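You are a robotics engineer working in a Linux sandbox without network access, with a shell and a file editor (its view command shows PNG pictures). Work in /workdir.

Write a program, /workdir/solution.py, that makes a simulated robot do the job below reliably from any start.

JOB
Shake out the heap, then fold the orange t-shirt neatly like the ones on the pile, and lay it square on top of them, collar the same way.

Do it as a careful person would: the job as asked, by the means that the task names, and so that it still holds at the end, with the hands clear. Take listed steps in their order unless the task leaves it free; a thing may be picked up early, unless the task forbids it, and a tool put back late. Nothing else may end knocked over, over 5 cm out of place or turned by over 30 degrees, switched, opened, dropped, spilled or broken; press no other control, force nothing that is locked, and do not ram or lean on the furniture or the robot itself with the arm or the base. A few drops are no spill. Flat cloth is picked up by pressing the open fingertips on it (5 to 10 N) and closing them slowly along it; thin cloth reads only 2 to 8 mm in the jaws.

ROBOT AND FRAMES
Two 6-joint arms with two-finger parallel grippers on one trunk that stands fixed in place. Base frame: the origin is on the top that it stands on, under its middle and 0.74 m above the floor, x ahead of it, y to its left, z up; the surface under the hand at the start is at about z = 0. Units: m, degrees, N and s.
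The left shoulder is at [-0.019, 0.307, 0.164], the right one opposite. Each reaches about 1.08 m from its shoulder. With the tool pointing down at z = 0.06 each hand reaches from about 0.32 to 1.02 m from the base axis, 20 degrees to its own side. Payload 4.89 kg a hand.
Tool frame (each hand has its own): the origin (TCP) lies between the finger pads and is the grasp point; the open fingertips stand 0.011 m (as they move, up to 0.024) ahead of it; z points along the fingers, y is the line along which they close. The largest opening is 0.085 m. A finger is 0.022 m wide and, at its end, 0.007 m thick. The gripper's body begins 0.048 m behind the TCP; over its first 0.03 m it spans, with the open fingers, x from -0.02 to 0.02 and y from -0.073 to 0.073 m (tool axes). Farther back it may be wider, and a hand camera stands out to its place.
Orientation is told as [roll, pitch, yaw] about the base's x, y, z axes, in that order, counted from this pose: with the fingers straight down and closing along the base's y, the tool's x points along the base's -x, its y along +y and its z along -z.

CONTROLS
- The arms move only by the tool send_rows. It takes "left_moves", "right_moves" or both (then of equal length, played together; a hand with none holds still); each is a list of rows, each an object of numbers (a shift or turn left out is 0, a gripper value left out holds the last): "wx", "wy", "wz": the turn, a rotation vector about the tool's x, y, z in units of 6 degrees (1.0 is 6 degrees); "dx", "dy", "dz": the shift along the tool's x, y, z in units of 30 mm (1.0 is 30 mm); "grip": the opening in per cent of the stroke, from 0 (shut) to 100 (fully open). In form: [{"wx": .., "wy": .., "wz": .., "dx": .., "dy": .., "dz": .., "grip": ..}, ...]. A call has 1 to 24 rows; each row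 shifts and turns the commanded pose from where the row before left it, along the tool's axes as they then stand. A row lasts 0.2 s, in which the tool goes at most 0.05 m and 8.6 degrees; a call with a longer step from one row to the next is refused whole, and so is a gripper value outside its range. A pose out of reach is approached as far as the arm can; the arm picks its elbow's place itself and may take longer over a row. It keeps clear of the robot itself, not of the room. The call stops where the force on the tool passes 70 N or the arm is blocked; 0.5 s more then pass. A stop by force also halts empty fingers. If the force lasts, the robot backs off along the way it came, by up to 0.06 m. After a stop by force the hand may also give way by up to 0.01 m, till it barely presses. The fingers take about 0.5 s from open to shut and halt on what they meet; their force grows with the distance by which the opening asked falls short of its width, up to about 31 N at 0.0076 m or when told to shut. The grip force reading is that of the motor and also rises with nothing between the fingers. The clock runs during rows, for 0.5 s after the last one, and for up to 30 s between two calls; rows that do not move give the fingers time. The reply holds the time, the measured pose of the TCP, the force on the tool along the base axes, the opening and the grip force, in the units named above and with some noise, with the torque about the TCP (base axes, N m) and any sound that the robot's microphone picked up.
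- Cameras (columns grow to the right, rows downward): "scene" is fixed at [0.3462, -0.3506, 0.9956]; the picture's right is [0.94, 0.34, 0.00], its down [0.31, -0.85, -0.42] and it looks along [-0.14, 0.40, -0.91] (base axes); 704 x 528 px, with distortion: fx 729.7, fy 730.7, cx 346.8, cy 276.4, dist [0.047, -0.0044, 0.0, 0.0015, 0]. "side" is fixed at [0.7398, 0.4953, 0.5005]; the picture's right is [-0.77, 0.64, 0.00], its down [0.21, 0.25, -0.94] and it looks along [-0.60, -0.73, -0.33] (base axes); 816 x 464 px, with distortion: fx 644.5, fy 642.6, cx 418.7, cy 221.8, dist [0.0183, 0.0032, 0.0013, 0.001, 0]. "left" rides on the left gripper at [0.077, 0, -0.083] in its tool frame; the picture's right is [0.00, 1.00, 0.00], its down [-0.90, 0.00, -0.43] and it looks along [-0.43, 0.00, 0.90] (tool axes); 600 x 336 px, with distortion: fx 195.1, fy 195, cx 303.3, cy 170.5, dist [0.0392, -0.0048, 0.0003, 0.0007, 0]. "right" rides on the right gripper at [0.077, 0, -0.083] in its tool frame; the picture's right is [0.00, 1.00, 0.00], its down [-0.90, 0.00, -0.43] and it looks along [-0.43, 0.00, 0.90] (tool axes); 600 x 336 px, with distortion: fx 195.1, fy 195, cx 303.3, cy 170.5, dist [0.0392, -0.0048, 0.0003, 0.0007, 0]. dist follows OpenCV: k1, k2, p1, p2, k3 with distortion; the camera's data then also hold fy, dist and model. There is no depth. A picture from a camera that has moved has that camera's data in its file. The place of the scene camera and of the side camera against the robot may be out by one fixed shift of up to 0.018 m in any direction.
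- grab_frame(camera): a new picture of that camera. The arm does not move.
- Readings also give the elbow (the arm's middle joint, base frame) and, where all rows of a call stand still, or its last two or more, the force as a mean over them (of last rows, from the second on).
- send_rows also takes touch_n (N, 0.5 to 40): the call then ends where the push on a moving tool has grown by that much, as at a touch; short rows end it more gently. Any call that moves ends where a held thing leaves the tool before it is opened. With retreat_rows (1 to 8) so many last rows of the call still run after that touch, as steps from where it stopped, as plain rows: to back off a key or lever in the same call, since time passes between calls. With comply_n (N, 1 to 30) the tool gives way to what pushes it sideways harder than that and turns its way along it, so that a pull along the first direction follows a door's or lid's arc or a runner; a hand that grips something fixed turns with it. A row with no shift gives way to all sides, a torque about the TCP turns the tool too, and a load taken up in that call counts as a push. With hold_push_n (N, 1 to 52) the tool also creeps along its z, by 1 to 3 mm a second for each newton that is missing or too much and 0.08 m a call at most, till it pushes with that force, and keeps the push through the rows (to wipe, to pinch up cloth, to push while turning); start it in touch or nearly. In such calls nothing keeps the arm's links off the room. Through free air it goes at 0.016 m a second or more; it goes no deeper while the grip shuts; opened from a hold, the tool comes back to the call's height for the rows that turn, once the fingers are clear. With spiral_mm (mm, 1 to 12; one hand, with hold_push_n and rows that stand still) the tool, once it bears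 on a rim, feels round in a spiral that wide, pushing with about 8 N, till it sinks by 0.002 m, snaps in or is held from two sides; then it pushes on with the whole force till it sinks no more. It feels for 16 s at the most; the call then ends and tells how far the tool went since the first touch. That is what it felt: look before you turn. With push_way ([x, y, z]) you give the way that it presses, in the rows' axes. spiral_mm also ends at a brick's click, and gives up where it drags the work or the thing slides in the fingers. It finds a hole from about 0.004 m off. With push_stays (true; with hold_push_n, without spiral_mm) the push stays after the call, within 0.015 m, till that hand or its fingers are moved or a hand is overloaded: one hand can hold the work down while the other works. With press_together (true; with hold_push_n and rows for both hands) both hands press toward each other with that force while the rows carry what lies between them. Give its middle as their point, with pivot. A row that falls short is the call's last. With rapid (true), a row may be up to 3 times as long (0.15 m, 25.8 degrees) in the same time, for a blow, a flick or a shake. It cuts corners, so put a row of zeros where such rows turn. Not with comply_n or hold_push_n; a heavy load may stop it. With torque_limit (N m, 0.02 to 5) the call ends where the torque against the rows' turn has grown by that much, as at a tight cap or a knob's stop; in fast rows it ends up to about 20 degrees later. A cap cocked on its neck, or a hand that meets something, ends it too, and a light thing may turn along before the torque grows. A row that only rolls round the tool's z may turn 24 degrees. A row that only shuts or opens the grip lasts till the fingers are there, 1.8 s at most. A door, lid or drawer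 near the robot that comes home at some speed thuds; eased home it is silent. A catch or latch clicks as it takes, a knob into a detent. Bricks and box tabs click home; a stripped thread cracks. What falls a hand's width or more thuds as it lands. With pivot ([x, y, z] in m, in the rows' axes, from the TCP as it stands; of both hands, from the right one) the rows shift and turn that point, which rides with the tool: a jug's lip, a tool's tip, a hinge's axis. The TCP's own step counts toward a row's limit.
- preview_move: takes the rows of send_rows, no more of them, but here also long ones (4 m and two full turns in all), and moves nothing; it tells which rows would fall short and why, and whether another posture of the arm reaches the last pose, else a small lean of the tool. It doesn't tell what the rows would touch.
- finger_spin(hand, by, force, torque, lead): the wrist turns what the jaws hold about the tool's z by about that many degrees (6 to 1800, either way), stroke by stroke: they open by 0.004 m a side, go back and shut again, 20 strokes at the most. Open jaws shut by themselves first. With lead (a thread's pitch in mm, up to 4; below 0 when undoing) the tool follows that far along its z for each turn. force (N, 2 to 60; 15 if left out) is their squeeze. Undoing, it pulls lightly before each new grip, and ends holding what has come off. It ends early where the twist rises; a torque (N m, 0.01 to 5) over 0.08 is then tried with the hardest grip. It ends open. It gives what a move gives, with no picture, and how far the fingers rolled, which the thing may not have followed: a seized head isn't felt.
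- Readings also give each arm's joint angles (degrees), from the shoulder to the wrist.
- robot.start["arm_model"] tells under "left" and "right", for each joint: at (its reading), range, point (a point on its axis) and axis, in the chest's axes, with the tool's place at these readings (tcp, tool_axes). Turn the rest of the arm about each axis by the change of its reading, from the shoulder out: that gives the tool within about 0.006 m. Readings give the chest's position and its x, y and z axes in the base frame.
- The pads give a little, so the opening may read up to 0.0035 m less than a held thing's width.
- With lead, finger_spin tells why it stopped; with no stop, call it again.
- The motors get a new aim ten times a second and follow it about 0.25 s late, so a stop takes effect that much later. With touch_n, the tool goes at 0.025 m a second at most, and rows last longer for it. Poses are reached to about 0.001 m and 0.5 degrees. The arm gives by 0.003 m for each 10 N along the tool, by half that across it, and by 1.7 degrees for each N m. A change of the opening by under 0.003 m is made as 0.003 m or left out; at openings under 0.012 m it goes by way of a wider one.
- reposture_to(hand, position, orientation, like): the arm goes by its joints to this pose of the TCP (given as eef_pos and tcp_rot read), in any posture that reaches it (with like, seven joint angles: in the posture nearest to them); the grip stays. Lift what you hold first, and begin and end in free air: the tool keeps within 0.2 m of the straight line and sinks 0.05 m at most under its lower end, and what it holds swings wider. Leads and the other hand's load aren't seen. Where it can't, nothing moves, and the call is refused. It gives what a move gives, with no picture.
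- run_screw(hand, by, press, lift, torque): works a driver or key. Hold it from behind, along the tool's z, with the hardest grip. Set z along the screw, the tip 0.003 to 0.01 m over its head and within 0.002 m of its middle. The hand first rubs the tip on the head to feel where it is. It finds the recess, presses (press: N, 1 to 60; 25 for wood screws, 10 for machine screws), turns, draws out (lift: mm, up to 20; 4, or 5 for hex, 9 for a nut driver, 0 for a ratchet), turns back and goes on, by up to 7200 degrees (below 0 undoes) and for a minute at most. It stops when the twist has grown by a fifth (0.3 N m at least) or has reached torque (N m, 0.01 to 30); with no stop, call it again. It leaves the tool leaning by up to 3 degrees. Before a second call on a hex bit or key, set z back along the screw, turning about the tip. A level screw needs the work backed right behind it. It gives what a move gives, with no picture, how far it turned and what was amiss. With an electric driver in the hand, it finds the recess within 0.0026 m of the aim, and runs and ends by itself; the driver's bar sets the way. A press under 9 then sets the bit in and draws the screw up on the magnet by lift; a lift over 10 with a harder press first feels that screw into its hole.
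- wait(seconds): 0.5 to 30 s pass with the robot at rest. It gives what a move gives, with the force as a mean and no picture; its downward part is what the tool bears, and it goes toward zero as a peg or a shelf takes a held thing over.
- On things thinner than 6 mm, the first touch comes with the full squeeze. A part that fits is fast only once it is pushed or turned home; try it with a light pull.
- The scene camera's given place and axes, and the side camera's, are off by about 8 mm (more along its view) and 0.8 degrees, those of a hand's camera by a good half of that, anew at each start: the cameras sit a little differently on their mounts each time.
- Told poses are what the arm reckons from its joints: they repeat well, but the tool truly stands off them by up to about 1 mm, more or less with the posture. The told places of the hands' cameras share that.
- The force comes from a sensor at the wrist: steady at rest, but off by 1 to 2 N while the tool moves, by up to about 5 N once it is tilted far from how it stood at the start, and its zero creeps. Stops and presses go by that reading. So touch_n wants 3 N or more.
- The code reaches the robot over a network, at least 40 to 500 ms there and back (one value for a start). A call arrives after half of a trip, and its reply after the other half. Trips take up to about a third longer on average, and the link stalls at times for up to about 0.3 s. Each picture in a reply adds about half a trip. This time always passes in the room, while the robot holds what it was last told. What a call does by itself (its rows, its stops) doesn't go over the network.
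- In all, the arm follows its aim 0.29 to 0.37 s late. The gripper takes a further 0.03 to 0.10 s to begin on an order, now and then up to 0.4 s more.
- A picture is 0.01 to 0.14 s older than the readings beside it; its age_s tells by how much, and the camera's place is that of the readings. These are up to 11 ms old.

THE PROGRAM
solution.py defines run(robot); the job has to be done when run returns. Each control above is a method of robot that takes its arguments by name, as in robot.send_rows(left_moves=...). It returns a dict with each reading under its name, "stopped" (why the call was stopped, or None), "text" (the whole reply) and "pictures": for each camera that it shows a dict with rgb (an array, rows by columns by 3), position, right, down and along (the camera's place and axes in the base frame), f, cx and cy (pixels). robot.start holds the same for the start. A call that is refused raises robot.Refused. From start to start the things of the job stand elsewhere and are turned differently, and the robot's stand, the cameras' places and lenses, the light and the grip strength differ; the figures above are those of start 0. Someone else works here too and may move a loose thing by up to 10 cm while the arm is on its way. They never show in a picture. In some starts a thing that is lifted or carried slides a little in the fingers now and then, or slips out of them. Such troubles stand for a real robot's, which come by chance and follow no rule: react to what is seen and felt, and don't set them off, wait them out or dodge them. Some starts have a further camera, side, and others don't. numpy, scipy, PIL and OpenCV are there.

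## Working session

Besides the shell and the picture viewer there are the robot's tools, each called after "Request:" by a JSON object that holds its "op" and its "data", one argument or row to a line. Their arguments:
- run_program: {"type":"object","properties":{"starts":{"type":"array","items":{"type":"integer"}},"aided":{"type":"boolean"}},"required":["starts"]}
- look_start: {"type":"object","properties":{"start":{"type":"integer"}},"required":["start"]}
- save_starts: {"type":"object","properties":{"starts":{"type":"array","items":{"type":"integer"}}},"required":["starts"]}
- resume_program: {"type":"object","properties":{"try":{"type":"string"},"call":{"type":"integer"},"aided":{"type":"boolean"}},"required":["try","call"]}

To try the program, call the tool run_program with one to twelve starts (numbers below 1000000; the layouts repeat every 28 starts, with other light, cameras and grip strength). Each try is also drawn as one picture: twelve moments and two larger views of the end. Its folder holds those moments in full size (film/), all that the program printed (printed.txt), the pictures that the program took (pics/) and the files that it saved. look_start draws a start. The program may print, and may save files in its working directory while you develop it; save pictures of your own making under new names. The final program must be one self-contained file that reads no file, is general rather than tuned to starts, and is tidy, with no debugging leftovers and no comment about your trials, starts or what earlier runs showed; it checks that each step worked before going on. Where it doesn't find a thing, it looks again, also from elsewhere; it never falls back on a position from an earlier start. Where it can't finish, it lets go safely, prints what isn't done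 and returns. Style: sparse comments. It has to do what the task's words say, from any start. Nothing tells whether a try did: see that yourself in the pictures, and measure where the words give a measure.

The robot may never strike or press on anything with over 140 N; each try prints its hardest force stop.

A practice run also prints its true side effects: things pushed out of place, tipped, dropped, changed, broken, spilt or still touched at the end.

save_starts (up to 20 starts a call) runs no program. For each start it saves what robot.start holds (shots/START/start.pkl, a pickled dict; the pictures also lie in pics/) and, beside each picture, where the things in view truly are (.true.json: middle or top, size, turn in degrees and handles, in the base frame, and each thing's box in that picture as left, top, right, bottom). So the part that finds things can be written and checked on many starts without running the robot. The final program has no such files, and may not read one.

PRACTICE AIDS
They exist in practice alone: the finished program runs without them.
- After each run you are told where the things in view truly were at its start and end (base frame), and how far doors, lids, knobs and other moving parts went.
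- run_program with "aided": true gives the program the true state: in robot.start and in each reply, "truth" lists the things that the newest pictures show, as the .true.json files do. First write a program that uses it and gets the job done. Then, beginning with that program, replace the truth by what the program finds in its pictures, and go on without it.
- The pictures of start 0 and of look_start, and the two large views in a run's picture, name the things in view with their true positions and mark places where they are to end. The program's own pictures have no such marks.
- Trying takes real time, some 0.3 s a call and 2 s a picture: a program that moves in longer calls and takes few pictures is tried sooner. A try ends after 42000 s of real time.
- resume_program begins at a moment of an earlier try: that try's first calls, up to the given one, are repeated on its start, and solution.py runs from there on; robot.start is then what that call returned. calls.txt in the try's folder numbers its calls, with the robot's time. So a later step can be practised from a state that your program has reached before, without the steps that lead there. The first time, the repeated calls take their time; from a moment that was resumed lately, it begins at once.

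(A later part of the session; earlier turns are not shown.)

View /workdir/v/b.jpg

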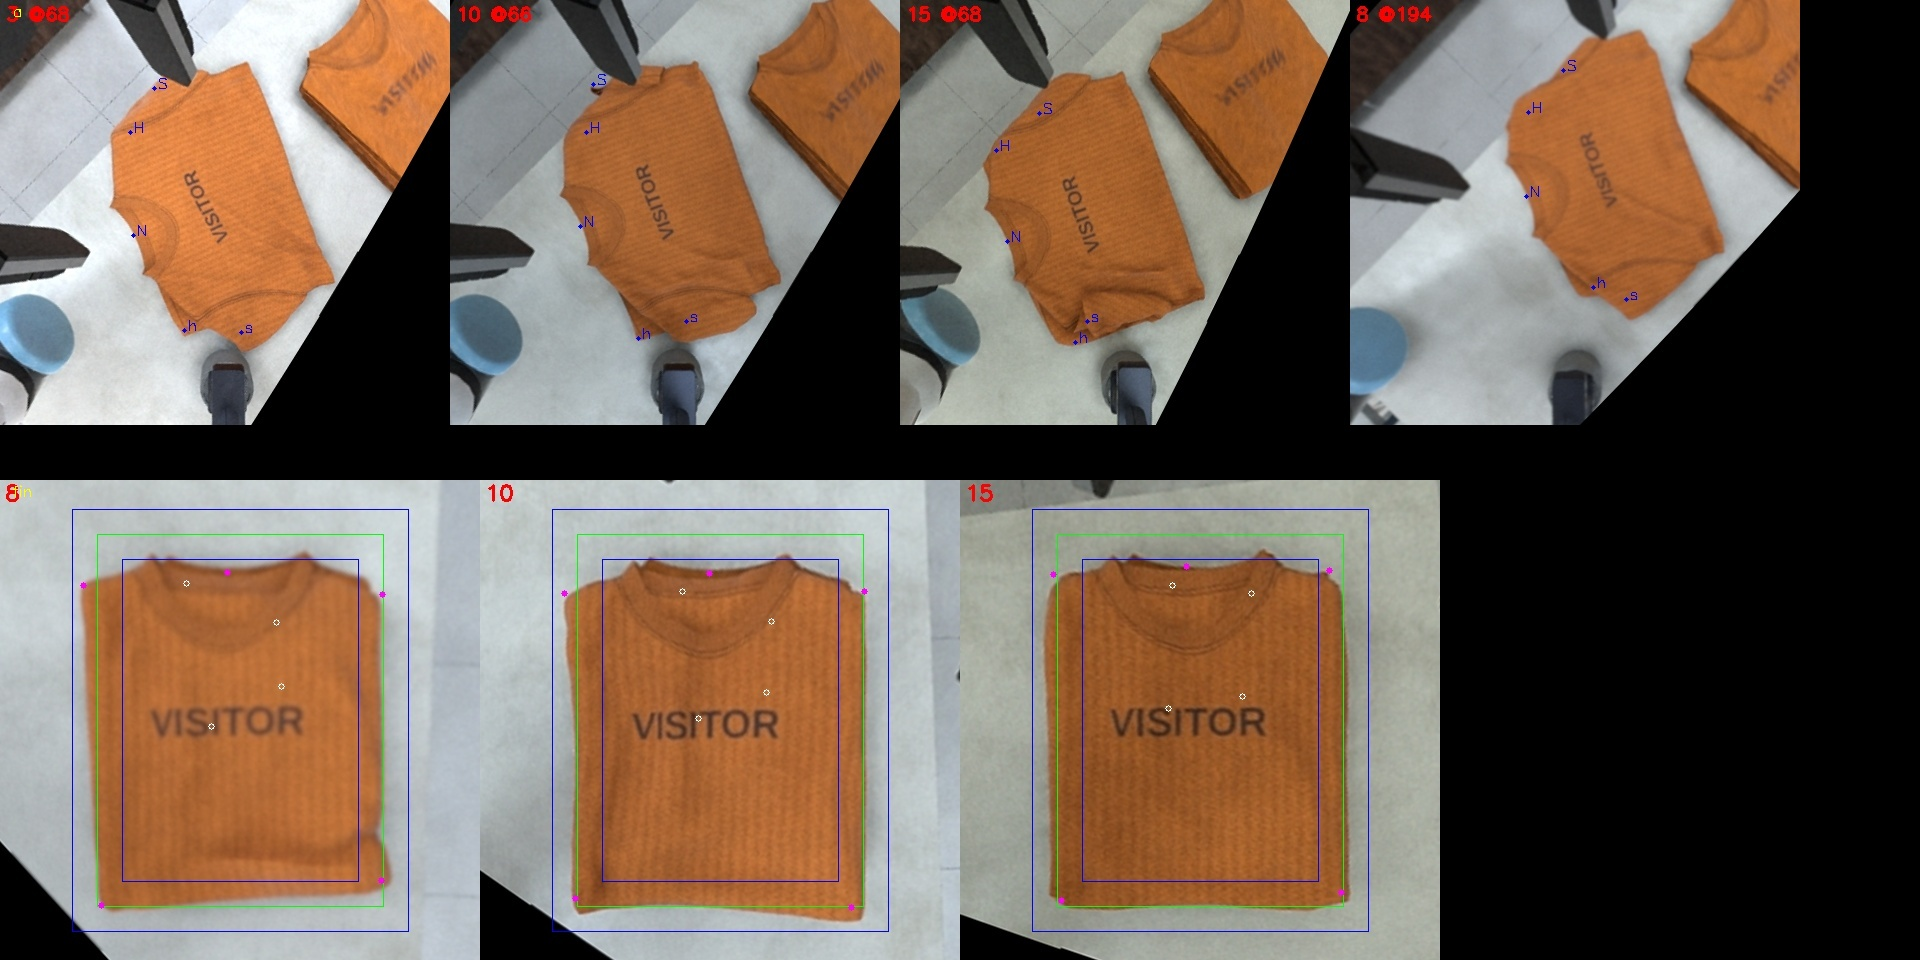

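```bash
cd /workdir && wc -l dev/p_*.py dev/d1.py dev/dbg.py && cat dev/mk.sh
```

```text
  174 dev/p_hand.py
  436 dev/p_job.py
  166 dev/p_kin.py
  275 dev/p_rig.py
  228 dev/p_rig_old.py
  199 dev/p_see.py
   39 dev/p_see_old.py
   72 dev/d1.py
   27 dev/dbg.py
 1616 total
#!/bin/bash
# mk.sh exp [mock starts]
cd /workdir; e=$1; shift
cat dev/p_kin.py dev/p_rig.py $(ls dev/p_see.py 2>/dev/null) dev/p_hand.py dev/p_job.py dev/dbg.py > solution.py; echo "MOCK=__import__('os').environ.get('MOCK')" >> solution.py; cat dev/$e.py >> solution.py
[ $# -gt 0 ] && MOCK=1 python3 dev/mock.py "$@"
exit 0
```

```bash
cd /workdir && cat dev/p_kin.py dev/p_rig.py
```

```text
import contextlib
import itertools

import numpy as np
import cv2
from scipy import ndimage, optimize, stats
from scipy.spatial.transform import Rotation

HANDS = ("left", "right")
OTHER = {"left": "right", "right": "left"}
UP = np.array([0.0, 0.0, 1.0])
TOOL_DOWN = np.diag([-1.0, 1.0, -1.0])


class Failed(Exception):
    """A step did not work out."""


class Missed(Failed):
    """A pinch came up empty."""


def unit(v):
    v = np.asarray(v, float)
    return v / max(np.linalg.norm(v), 1e-9)


def at(xy, z=0.0):
    return np.array([xy[0], xy[1], z], float)


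def heading(degrees):
    return np.array([np.cos(np.radians(degrees)), np.sin(np.radians(degrees)), 0.0])


def bearing(v):
    return np.degrees(np.arctan2(v[1], v[0]))


def wrapped(degrees, around=0.0):
    return (degrees - around + 180) % 360 - 180 + around


def spin(axis, degrees):
    return Rotation.from_rotvec(unit(axis) * np.radians(degrees)).as_matrix()


def turn_between(a, b):
    return np.degrees(np.arccos(np.clip((np.trace(a.T @ b) - 1) / 2, -1, 1)))


def down(yaw):
    return spin(UP, yaw) @ TOOL_DOWN


def blend(a, b, t):
    turn = Rotation.from_matrix(a[1].T @ b[1]).as_rotvec()
    return a[0] + (b[0] - a[0]) * t, a[1] @ Rotation.from_rotvec(turn * t).as_matrix()


# ---------------------------------------------------------------- kinematics

def gaps(a, b):
    """Distances between two lists of capsules (start, end, radius)."""
    p, d = a[:, None, :3], (a[:, 3:6] - a[:, :3])[:, None]
    q, e = b[None, :, :3], (b[:, 3:6] - b[:, :3])[None]
    r = p - q
    dd, ee, de = (d * d).sum(2) + 1e-9, (e * e).sum(2) + 1e-9, (d * e).sum(2)
    dr, er = (d * r).sum(2), (e * r).sum(2)
    s = np.clip((de * er - dr * ee) / (dd * ee - de * de + 1e-12), 0, 1)
    t = np.clip((de * s + er) / ee, 0, 1)
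    s = np.clip((de * t - dr) / dd, 0, 1)
    return np.linalg.norm(r + d * s[..., None] - e * t[..., None], axis=2) - a[:, None, 6] - b[None, :, 6]


def capsules(*items):
    return np.array([[*a, *b, r] for a, b, r in items], float).reshape(-1, 7)


def swollen(bodies, by):
    return bodies + np.array([0, 0, 0, 0, 0, 0, by])


MAST = capsules(((0, 0, 0), (0, 0, 0.04), 0.05), ((0.045, 0, 0.08), (-0.1, 0, 0.08), 0.035),
                ((-0.01, 0, 0.1), (-0.2, 0, 1.0), 0.03), ((-0.19, -0.04, 1.0), (-0.19, 0.04, 1.0), 0.07))


class Arm:
    UPPER, FORE, OFFSET, WRIST, HAND = 0.425, 0.392, 0.134, 0.1, 0.242

    def __init__(self, model, chest):
        self.base = np.array(model["point"][0]) + chest
        self.side = np.sign(self.base[1])
        self.low, self.high = np.delete(np.array(model["range"], float), 2, 0).T

    def _plane(self, pan):
        out = heading(-self.side * pan)
        return out, self.side * np.array([out[1], -out[0], 0.0])

    def chain(self, q):
        out, inward = self._plane(q[0])
        angles = np.radians([q[1], q[1] + q[2], q[1] + q[2] - q[3] + 90, q[1] + q[2] - q[3] + 180])
        upper, fore, link, normal = np.outer(np.sin(angles), out) + np.outer(np.cos(angles), UP)
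        elbow = self.base + 0.007 * inward + self.UPPER * upper
        wrist1 = elbow + self.FORE * fore
        wrist2 = wrist1 + (self.OFFSET - 0.007) * inward
        wrist3 = wrist2 + self.WRIST * link
        bend, roll = np.radians(q[4]), np.radians(q[5])
        z = normal * np.sin(bend) + inward * np.cos(bend)
        across = inward * np.sin(bend) - normal * np.cos(bend)
        x = -link * np.cos(roll) + across * np.sin(roll)
        y = self.side * (link * np.sin(roll) + across * np.cos(roll)) * -1
        return inward, link, elbow, wrist1, wrist2, wrist3, wrist3 + self.HAND * z, np.column_stack([x, y, z])

    def pose(self, q):
        return self.chain(q)[-2:]

    def solve(self, p, axes, margin=3.0):
        """Joint angles with the elbow up, or None."""
        z = axes[:, 2]
        centre = p - self.HAND * z - self.base
        radius = np.hypot(centre[0], centre[1])
        if radius < self.OFFSET + 0.03:
            return None
        pan = -self.side * np.degrees(np.arctan2(centre[1], centre[0])) - np.degrees(np.arcsin(self.OFFSET / radius))
        out, inward = self._plane(pan)
        bend = np.degrees(np.arccos(np.clip(z @ inward, -1, 1)))
        if not 14 < bend < 166:
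            return None
        slope = np.arctan2(z @ out, z[2]) % (2 * np.pi) - np.pi / 2
        link = np.sin(slope) * out + np.cos(slope) * UP
        r, h = centre @ out - self.WRIST * np.sin(slope), centre[2] - self.WRIST * np.cos(slope)
        c = (r * r + h * h - self.UPPER ** 2 - self.FORE ** 2) / (2 * self.UPPER * self.FORE)
        if abs(c) > 0.985:
            return None
        elbow = np.arccos(c)
        lift = np.arctan2(r, h) - np.arctan2(self.FORE * np.sin(elbow), self.UPPER + self.FORE * c)
        across = unit(inward - z * (z @ inward))
        roll = np.arctan2(axes[:, 0] @ across, -axes[:, 0] @ link)
        q = np.array([pan, *np.degrees([lift, elbow, lift + elbow - slope + np.pi / 2]), bend, np.degrees(roll)])
        return q if np.all(q > self.low + margin) and np.all(q < self.high - margin) else None

    def body(self, q, opening=0.085):
        inward, link, elbow, wrist1, wrist2, wrist3, p, axes = self.chain(q)
        x, y, z = axes.T
        spread = (0.015 + 0.4 * opening) * y
        return capsules(
            (at(self.base, 0.0), at(self.base, 0.17), 0.072),
            (self.base, self.base + 0.15 * inward, 0.064),
            (self.base + 0.138 * inward, elbow + 0.131 * inward, 0.056),
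            (elbow + 0.14 * inward, elbow, 0.064),
            (elbow, wrist1, 0.045),
            (wrist1 - 0.01 * inward, wrist2, 0.046),
            (wrist2 - 0.015 * link, wrist3, 0.046),
            (wrist3 - 0.015 * z, p - 0.11 * z, 0.048),
            (p + 0.088 * x - 0.1 * z, p + 0.03 * x - 0.12 * z, 0.025),
            (p - 0.06 * z + spread, p - 0.06 * z - spread, 0.026),
            (p + opening / 2 * y, p - opening / 2 * y, 0.012))

    def room(self, q, opening, things, rim):
        """Least clearance of this arm from itself, the given capsules and the table up to its rim."""
        body = self.body(q, opening)
        own = min(gaps(body[:3], body[5:]).min(), gaps(body[3:5], body[7:]).min() + 0.02)
        ends = body[3:10, :6].reshape(-1, 2, 3)
        table = (np.maximum(ends[..., 2], ends @ rim[0] - rim[1] - 0.02) - body[3:10, 6:]).min()
        return min(own, gaps(body[2:], things).min(), table + 0.015)


# -------------------------------------------------------------------- motion

NIP = 0.02      # from the TCP to where pinched cloth leaves the fingers
APART = 0.018   # extra room between the two arms


class Rig:
    """Both arms: checked paths are queued as poses and sent as rows."""

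    def __init__(self, robot):
        self.robot = robot
        chest = np.array(robot.start["chest position"])
        self.arm = {h: Arm(robot.start["arm_model"][h], chest) for h in HANDS}
        self.queue, self.upright = [], {}
        self.rim = (heading(0), np.inf)
        self.random = np.random.default_rng(0)
        self._read(robot.start)
        self.grip = {h: 100.0 * min(self.opening(h) / 0.085, 1) for h in HANDS}

    def _read(self, reply):
        self.reply = reply
        self.pose = {h: (np.array(reply[h + "_eef_pos"], float),
                         Rotation.from_euler("xyz", reply[h + "_tcp_rot"], degrees=True).as_matrix() @ TOOL_DOWN)
                     for h in HANDS}
        self.sent = dict(self.pose)
        self.q = {h: np.delete(np.array(reply[h + "_joint angles"], float), 2) for h in HANDS}

    def opening(self, hand):
        return self.reply[hand + "_opening"]

    def force(self, hand):
        return np.array(self.reply[hand + "_wrist_force"], float)

    def tip(self, hand):
        return self.pose[hand][0] + NIP * self.pose[hand][1][:, 2]

    def holds(self, hand):
        return self.grip[hand] == 0 and self.opening(hand) > 0.0008

    def body(self, hand, q=None):
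        return self.arm[hand].body(self.q[hand] if q is None else q, self.grip[hand] * 0.00085)

    def room(self, q, moving=HANDS, extra=None):
        things = MAST if extra is None else np.vstack([MAST, extra])
        width = {h: self.grip[h] * 0.00085 for h in HANDS}
        between = gaps(*(self.body(h, q[h]) for h in HANDS)).min() - APART
        return min(between, *(self.arm[h].room(q[h], width[h], things, self.rim) for h in moving))

    def joints(self, poses, least=0.005):
        """Joint angles of both arms for these poses, or None where out of reach or too tight."""
        q = dict(self.q)
        for h, pose in poses.items():
            q[h] = self.arm[h].solve(*pose)
            if q[h] is None:
                return None
        return q if self.room(q, tuple(poses)) > least else None

    def _push(self, steps, rapid):
        for poses, q in steps:
            self.pose, self.q = {**self.pose, **poses}, q
            self.queue.append((rapid, {h: (*pose, self.grip[h]) for h, pose in poses.items()}))

    def _rows(self, hand, steps):
        p, axes = self.sent[hand]
        for step in steps:
            if hand not in step:
                yield {"dx": 0.0}
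                continue
            shift = axes.T @ (step[hand][0] - p) / 0.03
            turn = Rotation.from_matrix(axes.T @ step[hand][1]).as_rotvec(degrees=True) / 6
            p, axes, grip = step[hand]
            yield dict(zip(("dx", "dy", "dz", "wx", "wy", "wz", "grip"), map(float, (*shift, *turn, grip))))

    def play(self, **options):
        """Send what is queued; tells why it stopped early, if it did."""
        runs = [list(run) for moving, run in itertools.groupby(self.queue, bool) if moving]
        self.queue, chunks = [], []
        for run in runs:
            calls = -(-len(run) // 24)
            chunks += [run[k * len(run) // calls:(k + 1) * len(run) // calls] for k in range(calls)]
        for chunk in chunks:
            steps = [step for _, step in chunk]
            moves = {h + "_moves": list(self._rows(h, steps)) for h in HANDS if any(h in step for step in steps)}
            if any(rapid for rapid, _ in chunk):
                moves["rapid"] = True
            try:
                self._read(self.robot.send_rows(**moves, **options))
            except self.robot.Refused as refusal:
                raise Failed(str(refusal))
            if self.reply["stopped"]:
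                return self.reply["stopped"]
        return None

    def send(self):
        stopped = self.play()
        if any(self.grip[h] == 0 and not self.holds(h) for h in HANDS):
            raise Failed("the cloth slipped out")
        if stopped:
            raise Failed(stopped)

    def forget(self):
        """Drop what is planned and start afresh from where the arms are."""
        self.queue = []
        self._read(self.robot.wait(seconds=0.5))
        self.grip = {h: 0.0 if 0.0008 < self.opening(h) < 0.02 else np.clip(self.opening(h) / 0.00085, 40, 100) for h in HANDS}
        self.upright = {h: down(bearing(axes[:, 1]) - 90) for h, (_, axes) in self.pose.items()}

    def possible(self, action):
        """Plan an action without moving, to see whether the arms can do it."""
        saved = dict(self.pose), dict(self.q), dict(self.grip), dict(self.upright), list(self.queue)
        try:
            action()
            return True
        except Failed:
            return False
        finally:
            self.pose, self.q, self.grip, self.upright, self.queue = saved

    @staticmethod
    def _spaced(samples, step, turn):
        """Pick evenly spaced samples (poses, joints) so that no row is too long."""
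        cost = [max(max(np.linalg.norm(b[0][h][0] - a[0][h][0]) / step, turn_between(a[0][h][1], b[0][h][1]) / turn,
                        np.abs(b[1][h] - a[1][h]).max() / (turn + 8)) for h in b[0])
                for a, b in zip(samples, samples[1:])]
        total = np.concatenate([[0], np.cumsum(np.maximum(cost, 1e-6))])
        count = max(int(np.ceil(total[-1] - 1e-6)), 1)
        picked = []
        for place in np.interp(np.linspace(0, total[-1], count + 1)[1:], total, np.arange(len(total))):
            k = min(int(place), len(samples) - 2)
            a, b, t = samples[k], samples[k + 1], place - k
            picked.append(({h: blend(a[0][h], b[0][h], t) for h in b[0]}, {h: a[1][h] + t * (b[1][h] - a[1][h]) for h in HANDS}))
        return picked

    def trace(self, waypoints, start=None, least=0.005):
        """Samples along straight lines through the waypoints ({hand: pose}), or None."""
        here = start or {h: self.pose[h] for h in waypoints[0]}
        samples = [(here, self.q if start is None else self.joints(start, least))]
        if samples[0][1] is None:
            return None
        least = min(least, self.room(samples[0][1], tuple(here)) - 0.002)
        for goal in waypoints:
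            count = 1 + int(max(np.linalg.norm(goal[h][0] - here[h][0]) / 0.03 + turn_between(goal[h][1], here[h][1]) / 8 for h in goal))
            for k in range(1, count + 1):
                poses = {h: blend(here[h], goal[h], k / count) for h in goal}
                q = self.joints(poses, least)
                if q is None or max(np.abs(q[h] - samples[-1][1][h]).max() for h in HANDS) > 45:
                    return None
                samples.append((poses, q))
            here = goal
        return samples

    def glide(self, *waypoints, speed=0.24):
        samples = self.trace(waypoints)
        if samples is None:
            raise Failed("no clear path")
        rapid = speed > 0.245
        self._push(self._spaced(samples, speed * 0.2, 20 if rapid else 8.2), rapid)

    def travel(self, goals, avoid=None, speed=0.5):
        """Move in joint space round all obstacles to the given poses."""
        end = self.joints(goals)
        if end is None:
            raise Failed("pose out of reach")
        moving = tuple(goals)

        def room(q):
            return min(self.room(q, moving, avoid), *(self.arm[h].pose(q[h])[0][2] - 0.04 for h in moving))

        least = min(0.03, room(self.q) - 0.004, room(end) - 0.004)

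        def leg(a, b):
            count = 2 + int(max(np.abs(b[h] - a[h]).max() for h in moving) / 3)
            path = [{h: a[h] + (b[h] - a[h]) * k / count for h in HANDS} for k in range(1, count + 1)]
            return path if all(room(q) > least for q in path[count // 2::-1] + path[count // 2:]) else None

        path = leg(self.q, end)
        for attempt in range(600):
            if path:
                break
            via = [dict(self.q), dict(self.q)]
            for h in moving:
                detour = self.random.normal(size=6) * (8 + attempt / 12) * np.array([1, 1, 1, 1, 0.5, 0.5])
                for q, t in zip(via, np.sort(self.random.uniform(0, 1, 2))):
                    q[h] = np.clip(self.q[h] + t * (end[h] - self.q[h]) + detour, self.arm[h].low + 5, self.arm[h].high - 5)
                    q[h][2], q[h][4] = max(q[h][2], 22), np.clip(q[h][4], 20, 160)
            if all(room(q) > least for q in via):
                first = leg(self.q, via[0])
                last = first and leg(via[1], end)
                middle = last and leg(*via)
                path = middle and first + middle + last
        if not path:
            raise Failed("no way round")
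        samples = [({h: self.arm[h].pose(q[h]) for h in moving}, q) for q in [self.q] + path]
        samples[0], samples[-1] = ({h: self.pose[h] for h in moving}, self.q), (goals, end)
        rapid = speed > 0.245
        self._push(self._spaced(samples, speed * 0.2, 20 if rapid else 8.2), rapid)

    def pause(self, rows, hands=HANDS):
        self._push([({h: self.pose[h] for h in hands}, self.q)] * rows, False)

    def settle(self):
        """End the call here, which leaves the cloth a moment to come to rest."""
        self.queue.append(None)

    def look(self, camera):
        self.send()
        return self.framed(self.robot.grab_frame(camera=camera)["pictures"], camera)

    def framed(self, pictures, camera):
        """A picture, with the parts of the robot that may stand in it."""
        bodies = [self.body(h)[:7 if h == camera else None] for h in HANDS]
        return dict(pictures[camera], bodies=np.vstack(bodies))

    def strain(self, hand, pose, things):
        """How awkward a pose is, with its joint angles; infinite where it cannot be taken."""
        arm = self.arm[hand]
        q = arm.solve(*pose, margin=6)
        if q is None:
            return np.inf, None
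        room = arm.room(q, self.grip[hand] * 0.00085, things, self.rim)
        if room < 0.008:
            return np.inf, None
        short = np.array([(0.035 - room) / 0.012, (36 - q[2]) / 8, (abs(q[4] - 90) - 50) / 10, (abs(q[5]) - 145) / 12])
        return (np.maximum(short, 0) ** 2).sum(), q

    def _tilts(self, hand, path, others):
        """The cheapest way to lean the tool along a path of upright poses."""
        arm = self.arm[hand]
        layer = [(0.0, self.pose[hand], self.q[hand], None)]
        for (p, axes), other in zip(path, others):
            out = unit(at(p - arm.base))
            things = MAST if other is None else np.vstack([MAST, other])
            before = np.array([node[2] for node in layer])
            spent = np.array([node[0] for node in layer])
            fresh = []
            for sideways in (0, -25, 25):
                for tilt in range(-36, 121, 12):
                    leaning = spin(np.cross(out, UP), tilt) @ spin(out, sideways) @ axes
                    pose = p - NIP * leaning[:, 2], leaning
                    cost, q = self.strain(hand, pose, things)
                    if q is not None:
                        total = spent + (((before - q) / 35) ** 2).sum(1)
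                        cost += ((tilt / 50) ** 2 + (sideways / 35) ** 2) * (4 if p[2] < 0.12 else 1)
                        fresh.append((total.min() + cost, pose, q, layer[total.argmin()]))
            if not fresh:
                return None
            layer = fresh
        node, nodes = min(layer, key=lambda n: n[0]), []
        while node[3] is not None:
            nodes.insert(0, node)
            node = node[3]
        return nodes

    def steer(self, paths, speed=0.24):
        """Lead the fingertips along paths of upright poses, leaning each tool as far as reach and room ask."""
        count = len(next(iter(paths.values())))
        for order in (list(paths), list(paths)[::-1]):
            plan = {}
            for h in order:
                o = OTHER[h]
                if o in plan:
                    others = [swollen(self.body(o, node[2]), APART) for node in plan[o]]
                else:
                    others = [None if o in paths else swollen(self.body(o), APART)] * count
                plan[h] = self._tilts(h, paths[h], others)
                if plan[h] is None:
                    break
            else:
                waypoints = [{h: plan[h][k][1] for h in paths} for k in range(count)]
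                if self.trace(waypoints):
                    self.upright = {**self.upright, **{h: paths[h][-1][1] for h in paths}}
                    return self.glide(*waypoints, speed=speed)
        raise Failed("no clear path")
```

```bash
cd /workdir && cat dev/p_see.py dev/p_hand.py
```

```text
# -------------------------------------------------------------------- vision

CELL = 0.003
GRID = np.stack(np.meshgrid(np.arange(-0.3, 1.1, CELL), np.arange(-0.9, 0.9, CELL), indexing="ij"), -1)


def sample(image, xy):
    """Interpolated values of a map at base-frame places."""
    index = (np.asarray(xy)[..., :2] - GRID[0, 0]) / CELL
    return ndimage.map_coordinates(np.asarray(image, np.float32), np.moveaxis(index, -1, 0), order=1)


def disc(radius):
    n = 2 * int(round(radius / CELL)) + 1
    return cv2.getStructuringElement(cv2.MORPH_ELLIPSE, (n, n))


def morph(mask, operation, radius):
    return cv2.morphologyEx(mask.astype(np.uint8), operation, disc(radius)) > 0


def smooth(image, sigma, weight=None):
    if weight is None:
        return cv2.GaussianBlur(image.astype(np.float32), (0, 0), sigma / CELL)
    return smooth(image * weight, sigma) / (smooth(weight, sigma) + 1e-4)


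def patches(mask, least=0.004):
    """Connected parts of a map that cover at least that area, largest first."""
    labels, _ = ndimage.label(mask)
    sizes = np.bincount(labels.ravel())[1:] * CELL ** 2
    return [labels == k + 1 for k in np.argsort(-sizes) if sizes[k] >= least]


def project(pic, points):
    """Pixels of base-frame points, and their depth."""
    d = points - np.asarray(pic["position"])
    depth = d @ np.asarray(pic["along"])
    x, y = (d @ np.asarray(pic[k]) / np.maximum(depth, 1e-3) for k in ("right", "down"))
    k1, k2, p1, p2, k3 = pic.get("dist", np.zeros(5))
    r2 = np.minimum(x * x + y * y, 4.0)
    gain = 1 + r2 * (k1 + r2 * (k2 + r2 * k3))
    u = (x * gain + 2 * p1 * x * y + p2 * (r2 + 2 * x * x)) * pic["f"] + pic["cx"]
    v = (y * gain + 2 * p2 * x * y + p1 * (r2 + 2 * y * y)) * pic.get("fy", pic["f"]) + pic["cy"]
    bad = (depth < 0.01) | (r2 >= 4)
    return np.where(bad, -9, u).astype(np.float32), np.where(bad, -9, v).astype(np.float32), depth


def shadow(pic, bodies):
    """The pixels that these capsules cover."""
    mask = np.zeros(pic["rgb"].shape[:2], np.uint8)
    for body in bodies:
        points = np.linspace(body[:3], body[3:6], 30)
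        for u, v, depth, point in zip(*project(pic, points), points):
            if u != -9:
                slant = np.linalg.norm(point - pic["position"]) / depth
                cv2.circle(mask, (int(u), int(v)), int(min(pic["f"] * (body[6] + 0.006) * slant / depth, 300)), 1, -1)
    return mask > 0


class Chart:
    """A picture laid onto the level plane at height z: what is cloth, and what is seen at all."""

    def __init__(self, pic, z=0.004):
        rgb = pic["rgb"].astype(np.float32)
        light = rgb.mean(2)
        pale = (np.abs(rgb[..., 0] - rgb[..., 2]) < 0.25 * light) & (light > 60)
        pale &= light >= np.percentile(light[pale], 50) if pale.any() else True
        rgb *= 180 / (np.median(rgb[pale], 0) if pale.sum() > 500 else 180)
        rgb = np.dstack([rgb, ~shadow(pic, pic.get("bodies", []))]).astype(np.float32)
        u, v, _ = project(pic, np.dstack([GRID, np.full(GRID.shape[:2], z)]))
        red, green, blue, free = np.moveaxis(cv2.remap(rgb, u, v, cv2.INTER_LINEAR), -1, 0)
        self.pic, self.red, self.blue, self.light = pic, red, blue, (red + green + blue) / 3
        self.warm = (red - blue) / (red + blue + 40)
        self.cloth = morph((self.warm > 0.25) & (red > 60), cv2.MORPH_OPEN, 0.003)
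        self.cloth = morph(self.cloth, cv2.MORPH_CLOSE, 0.006)
        dark = morph((self.light < 85) & (self.warm < 0.15), cv2.MORPH_OPEN, 0.006)
        self.seen = (free > 0.99) & ~morph(dark, cv2.MORPH_DILATE, 0.009)
        self.bare = self.seen & ~self.cloth


def table_edge(charts):
    """The table's edge ahead of the robot: its outward direction and its distance."""
    slopes = []
    for chart in charts:
        clear = morph(chart.bare, cv2.MORPH_ERODE, 0.012)
        slopes.append(([g * clear for g in np.gradient(smooth(np.log(chart.light + 10), 0.004))], clear))
    near = (np.linalg.norm(GRID, axis=2) < 0.85) & (GRID[..., 0] > 0.05)
    best = (0.0, None, None)
    for angle in np.arange(-80, 80.1, 0.5):
        normal = heading(angle)
        bins = np.clip((GRID[near] @ normal[:2] / CELL).round().astype(int), 0, None)
        steps = []
        for (gx, gy), clear in slopes:
            step = np.clip(-(gx[near] * normal[0] + gy[near] * normal[1]), -0.015, 0.015)
            step = np.bincount(bins, step, 300) / (np.bincount(bins, clear[near], 300) + 60)
            steps.append(ndimage.gaussian_filter1d(step, 1.0))
        score = np.sort(steps, 0)[-2] + 0.2 * np.mean(steps, 0)
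        k = 90 + score[90:260].argmax()
        best = max(best, (score[k], normal, k * CELL), key=lambda b: b[0])
    return best


class Frame:
    """A place on the table with a forward direction; coordinates are (ahead, to the left, up)."""

    def __init__(self, origin, degrees, side=1):
        self.origin, self.angle = at(origin), degrees
        self.ahead, self.left = heading(degrees), side * heading(degrees + 90)

    def __call__(self, a=0.0, b=0.0, z=0.0):
        return self.origin + np.multiply.outer(a, self.ahead) + np.multiply.outer(b, self.left) + z * UP

    def local(self, xy):
        d = np.asarray(xy)[..., :2] - self.origin[:2]
        return d @ self.ahead[:2], d @ self.left[:2]

    def box(self, a0, a1, b0, b1):
        a, b = self.local(GRID)
        return (a > a0) & (a < a1) & (b > b0) & (b < b1)


def find_print(chart, region, angles):
    """The chest print: how well it stands out, and a frame at its middle that looks along the shirt."""
    cloth = morph(chart.cloth & chart.seen, cv2.MORPH_ERODE, 0.009)
    tint = np.log((chart.blue + 12) / (chart.red + 12))
    ink = np.clip(tint - smooth(tint, 0.035, cloth * 1.0), -0.1, 0.3) * cloth
    window = np.stack(np.mgrid[-36:37, -36:37], -1) * CELL
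    found = []
    for angle in angles:
        a, b = Frame((0, 0), angle).local(window)
        band = np.clip((0.015 - np.abs(a)) / CELL, 0, 1)
        rim = ((np.abs(a) < 0.036) & (np.abs(b) < 0.1) & ((np.abs(a) > 0.018) | (np.abs(b) > 0.078))) * 1.0
        thirds = [band * (np.abs(b - middle) < 0.024) for middle in (-0.048, 0, 0.048)]
        parts = [cv2.filter2D(ink.astype(np.float32), -1, k / k.sum()) for k in thirds + [rim]]
        score = (np.mean(parts[:3], 0) + np.min(parts[:3], 0)) / 2 - parts[3]
        index = np.unravel_index(np.where(region, score, -1).argmax(), score.shape)
        peak = np.maximum(score - 0.8 * score[index], 0) * (np.abs(GRID - GRID[index]).max(2) < 0.03) + 1e-12
        found.append((score[index], np.tensordot(peak, GRID, 2) / peak.sum()))
    scores = np.array([score for score, _ in found])
    weights = np.maximum(scores - scores.max() + 0.015, 0)
    return scores.max(), Frame(found[scores.argmax()][1], np.average(angles, weights=weights))


def fit_folded(cloth, bare, patch):
    """Fit a folded shirt's outline: misfit, a frame in its middle that looks to the collar, length, width."""
    inside = ndimage.distance_transform_edt(~bare) - ndimage.distance_transform_edt(bare)
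    near = smooth(inside * CELL, 0.003)
    known = morph(cloth, cv2.MORPH_DILATE, 0.006) | bare
    hidden = morph(~known, cv2.MORPH_DILATE, 0.009)

    def residuals(x):
        a, b = x[3] / 2, x[4] / 2
        half = np.array([(-a, 0), (-a, b), (a - 0.028, b), (a, 0.073), (a - 0.02, 0.03), (a - 0.02, 0)])
        line = np.vstack([np.linspace(p, q, n, endpoint=False) for p, q, n in zip(half, half[1:], (10, 22, 7, 5, 2))])
        points = Frame(x[:2], x[2] * 300)(*np.vstack([line, line * [1, -1]]).T)
        return np.append(sample(near, points) * (1 - sample(hidden, points)), [x[3] - 0.35, x[4] - 0.28] * np.array(0.3))

    middle, (w, h), angle = cv2.minAreaRect(GRID[patch].astype(np.float32))
    fits = [optimize.least_squares(residuals, [*middle, (angle + turn) / 300, 0.35, 0.28], loss="soft_l1", f_scale=0.004,
                                   x_scale=0.01, max_nfev=25) for turn in (0, 90, 180, 270)]
    fits.sort(key=lambda f: f.cost)
    x = fits[0].x
    return np.abs(fits[0].fun).mean(), Frame(x[:2], (x[2] * 300 + 180) % 360 - 180), x[3], x[4]


def merged(charts):
    """Cloth that no view contradicts, and table that some view shows bare."""
    bare = np.any([chart.bare for chart in charts], 0)
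    return np.any([chart.cloth for chart in charts], 0) & ~bare, bare


def extreme(patch, merit):
    """The tip of a patch where a map is highest, and the way it points."""
    tip = GRID[patch & (merit > merit[patch].max() - 0.006)]
    tip = tip[np.linalg.norm(tip - GRID[patch][merit[patch].argmax()], axis=1) < 0.04].mean(0)
    behind = GRID[patch & (np.linalg.norm(GRID - tip, axis=2) < 0.05)].mean(0)
    return at(tip), unit(at(tip - behind))


def border(chart, starts, way, length):
    """How far from each start the cloth ends on bare table; NaN where that is not seen."""
    steps = np.arange(0, length, 0.001)
    points = starts[:, None] + steps[:, None] * way
    cloth, seen = sample(smooth(chart.cloth, 0.002), points) > 0.5, sample(chart.seen, points) > 0.5
    first = (~cloth).argmax(1)
    good = (first > 0) & seen[np.arange(len(first)), np.minimum(first + 5, len(steps) - 1)]
    return np.where(good, steps[first], np.nan)


def line_fit(x, y):
    """Offset and slope of the straight line that most points lie on, or None."""
    x, y = x[np.isfinite(y)], y[np.isfinite(y)]
    if len(x) < 6:
        return None
    slope, offset = stats.siegelslopes(y, x)
    return offset, slope


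# ------------------------------------------------------------- cloth handling

def fingertips(width):
    """How far the fingertips stand ahead of the TCP at this opening."""
    return np.sqrt(0.0575 ** 2 - (width / 2 - 0.005) ** 2) - 0.0335


class Hands(Rig):
    def __init__(self, robot):
        super().__init__(robot)
        self.bias = {h: np.zeros(3) for h in HANDS}

    def fingers(self, hands, width, rows=3):
        self.grip.update({h: width / 0.00085 for h in hands})
        self.pause(rows, hands)

    def photo(self, hand):
        pic = self.look(hand)
        return dict(pic, position=pic["position"] + self.pose[hand][1] @ self.bias[hand])

    def view_pose(self, hand, target, yaw, back=0.0, height=0.5):
        axes = spin(heading(yaw - 90), np.degrees(np.arctan2(back, height)) - 15) @ down(yaw)
        return at(target, height) - back * heading(yaw) - axes @ [0.077, 0, -0.083], axes

    def view(self, hand, target, yaws=None, avoid=None):
        """Take a picture from above a place."""
        self.grip[hand] = 100.0
        things = np.vstack([MAST, swollen(self.body(OTHER[hand]), APART), capsules() if avoid is None else avoid])
        straight = bearing(at(target) - self.arm[hand].base)
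        options = []
        for k, yaw in enumerate(straight + np.array([0, -30, 30, -60, 60, -90, 90]) if yaws is None else yaws):
            for back in (0.0, 0.08, 0.16, 0.24):
                pose = self.view_pose(hand, target, yaw, back)
                options.append((self.strain(hand, pose, things)[0] + 0.3 * k + (back / 0.07) ** 2, pose))
        self.travel({hand: min(options, key=lambda o: o[0])[1]}, avoid)
        return self.photo(hand)

    def park(self, hand):
        p = np.array([0.42, 0.5 * self.arm[hand].side, 0.38])
        if np.linalg.norm(self.pose[hand][0] - p) > 0.02:
            self.travel({hand: (p, down(bearing(p - self.arm[hand].base)))})

    def carry(self, *legs, speed=0.24, square=True):
        """Lead held cloth through places; the jaws turn into line with it, or else keep their angle to it."""
        hands = list(legs[0])
        places = [{h: self.tip(h) for h in hands}]
        for leg in legs:
            here = places[-1]
            count = 1 + int(max(np.linalg.norm(leg[h] - here[h]) for h in hands) / 0.13)
            places += [{h: here[h] + (leg[h] - here[h]) * k / count for h in hands} for k in range(1, count + 1)]
        paths = {}
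        for h in hands:
            yaw, paths[h] = bearing(-self.upright[h][:, 0]), []
            for last, place in zip(places, places[1:]):
                out = bearing(place[h] - self.arm[h].base)
                line, before = (bearing(p[OTHER[h]] - p[h]) if len(hands) == 2 else out for p in (place, last))
                yaw = wrapped(yaw, out)
                yaw += np.clip(wrapped(line, out) - yaw, -30, 30) if square else wrapped(line - before)
                paths[h].append((place[h], down(yaw)))
        self.steer(paths, speed)

    def span(self):
        """The frame midway between both hands that has the left one on its left, and their distance."""
        left, right = self.tip("left"), self.tip("right")
        return Frame((left + right) / 2, bearing(left - right) - 90), np.linalg.norm(left - right)

    def bring(self, frame, width, *stations, **options):
        """Carry with both hands level and that far apart, through stations (ahead, height) in a frame."""
        here, apart = self.span()
        height, turn = self.tip("left")[2], frame.angle - here.angle
        count = 1 + int(abs(wrapped(turn)) / 20)
        legs = []
        for t in np.arange(1, count) / count:
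            between = Frame(here.origin + t * (frame(stations[0][0]) - here.origin), here.angle + t * wrapped(turn))
            half = (apart + t * (width - apart)) / 2
            legs.append({h: between(0, half * self.arm[h].side, height + t * (stations[0][1] - height)) for h in HANDS})
        legs += [{h: frame(a, width / 2 * self.arm[h].side, z) for h in HANDS} for a, z in stations]
        self.carry(*legs, **options)

    def lift(self, hands, by, speed=0.24):
        self.glide({h: (self.pose[h][0] + by * UP, self.pose[h][1]) for h in hands}, speed=speed)

    def shake(self, hands, times=2, depth=0.13):
        for by in (-depth, depth) * times:
            self.lift(hands, by, 0.72)
            self.pause(1, hands)

    def stretch(self):
        """Move both hands apart till the cloth between them is taut; gives their distance."""
        frame, width = self.span()
        slack = None
        while True:
            self.pause(2)
            self.send()
            pull = (self.force("right") - self.force("left")) @ frame.left / 2
            slack = pull if slack is None else slack
            if pull - slack > 1.1 or width > 0.8:
                return width
            width += 0.035
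            self.glide({h: (p + 0.0175 * self.arm[h].side * frame.left, axes) for h, (p, axes) in self.pose.items()})

    def grasps(self, spots, height, play):
        """Poses to pinch at the spots {hand: (place, closing direction)}, the best first."""
        options = {h: [] for h in spots}
        for h, (place, jaw) in spots.items():
            for flip, yaw, tilt in itertools.product((90, -90), (0, -play / 2, play / 2, -play, play), (0, -12, 12, -24, 24, -36, 36)):
                upright = down(bearing(jaw) + flip + yaw)
                axes = spin(upright[:, 1], tilt) @ upright
                pose = place + height * -axes[:, 2], axes
                cost, q = self.strain(h, pose, MAST)
                if q is not None:
                    if len(spots) == 2:
                        cost += 3 * (upright[:, 0] @ (spots[OTHER[h]][0] - place) > 0)
                    options[h].append((cost + (2 * yaw / play) ** 2 + (tilt / 18) ** 2 + (q[5] / 150) ** 2, pose, upright))
            options[h] = sorted(options[h], key=lambda o: o[0])[:25]
        for choice in sorted(itertools.product(*options.values()), key=lambda c: sum(o[0] for o in c)):
            poses = {h: o[1] for h, o in zip(spots, choice)}
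            if self.joints(poses) and self.joints({h: (p + 0.07 * UP, axes) for h, (p, axes) in poses.items()}):
                yield poses, {h: o[2] for h, o in zip(spots, choice)}

    def pinch(self, spots, width=0.055, play=30, then=None, feel=False, thick=None):
        """Press the open fingertips on the cloth and close them, in a way that lets `then` follow."""
        hands = tuple(spots)
        self.grip.update({h: width / 0.00085 for h in hands})
        tried = []
        for poses, upright in self.grasps(spots, fingertips(width) + 0.005, play):
            def rehearsal():
                self.grip.update({h: 0.0 for h in hands})
                self.pose, self.q, self.upright = {**self.pose, **poses}, self.joints(poses), {**self.upright, **upright}
                then()

            if sum(all(turn_between(upright[h], old[h]) < 90 for h in hands) for old in tried) < 2:
                if then is None or self.possible(rehearsal):
                    break
                tried.append(upright)
        else:
            raise Failed("the cloth lies out of reach")
        self.upright = {**self.upright, **upright}
        self.travel({h: (p + 0.06 * UP, axes) for h, (p, axes) in poses.items()})
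        if feel:
            self.send()
            self.glide(poses, speed=0.1)
            self.play(touch_n=4)
        else:
            self.glide(poses, speed=0.2)
            self.send()
        self.pause(2, hands)
        for _ in range(3):
            start = {h: min(self.opening(h), width) for h in hands}
            for share in (0.8, 0.6, 0.4, 0.2, 0):
                self.grip.update({h: start[h] / 0.00085 * share for h in hands})
                self.pause(1, hands)
            if not self.play(hold_push_n=7):
                break
        if not all(self.holds(h) for h in hands) or thick and self.opening(thick) < 0.005:
            self.release(hands, width)
            raise Missed("the fingers did not catch the cloth")

    def release(self, hands, width=0.05, rise=0.1):
        if self.queue:
            self.send()
        self.fingers(hands, width)
        self.send()
        self.carry({h: self.tip(h) + rise * UP for h in hands}, square=False)

    def free(self, hand):
        """Let go with this hand, and bring it up if it is low."""
        if self.grip[hand] == 0:
            self.fingers((hand,), 0.06)
            self.send()
        if self.tip(hand)[2] < 0.1:
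            self.lift((hand,), 0.13 - self.tip(hand)[2])
```

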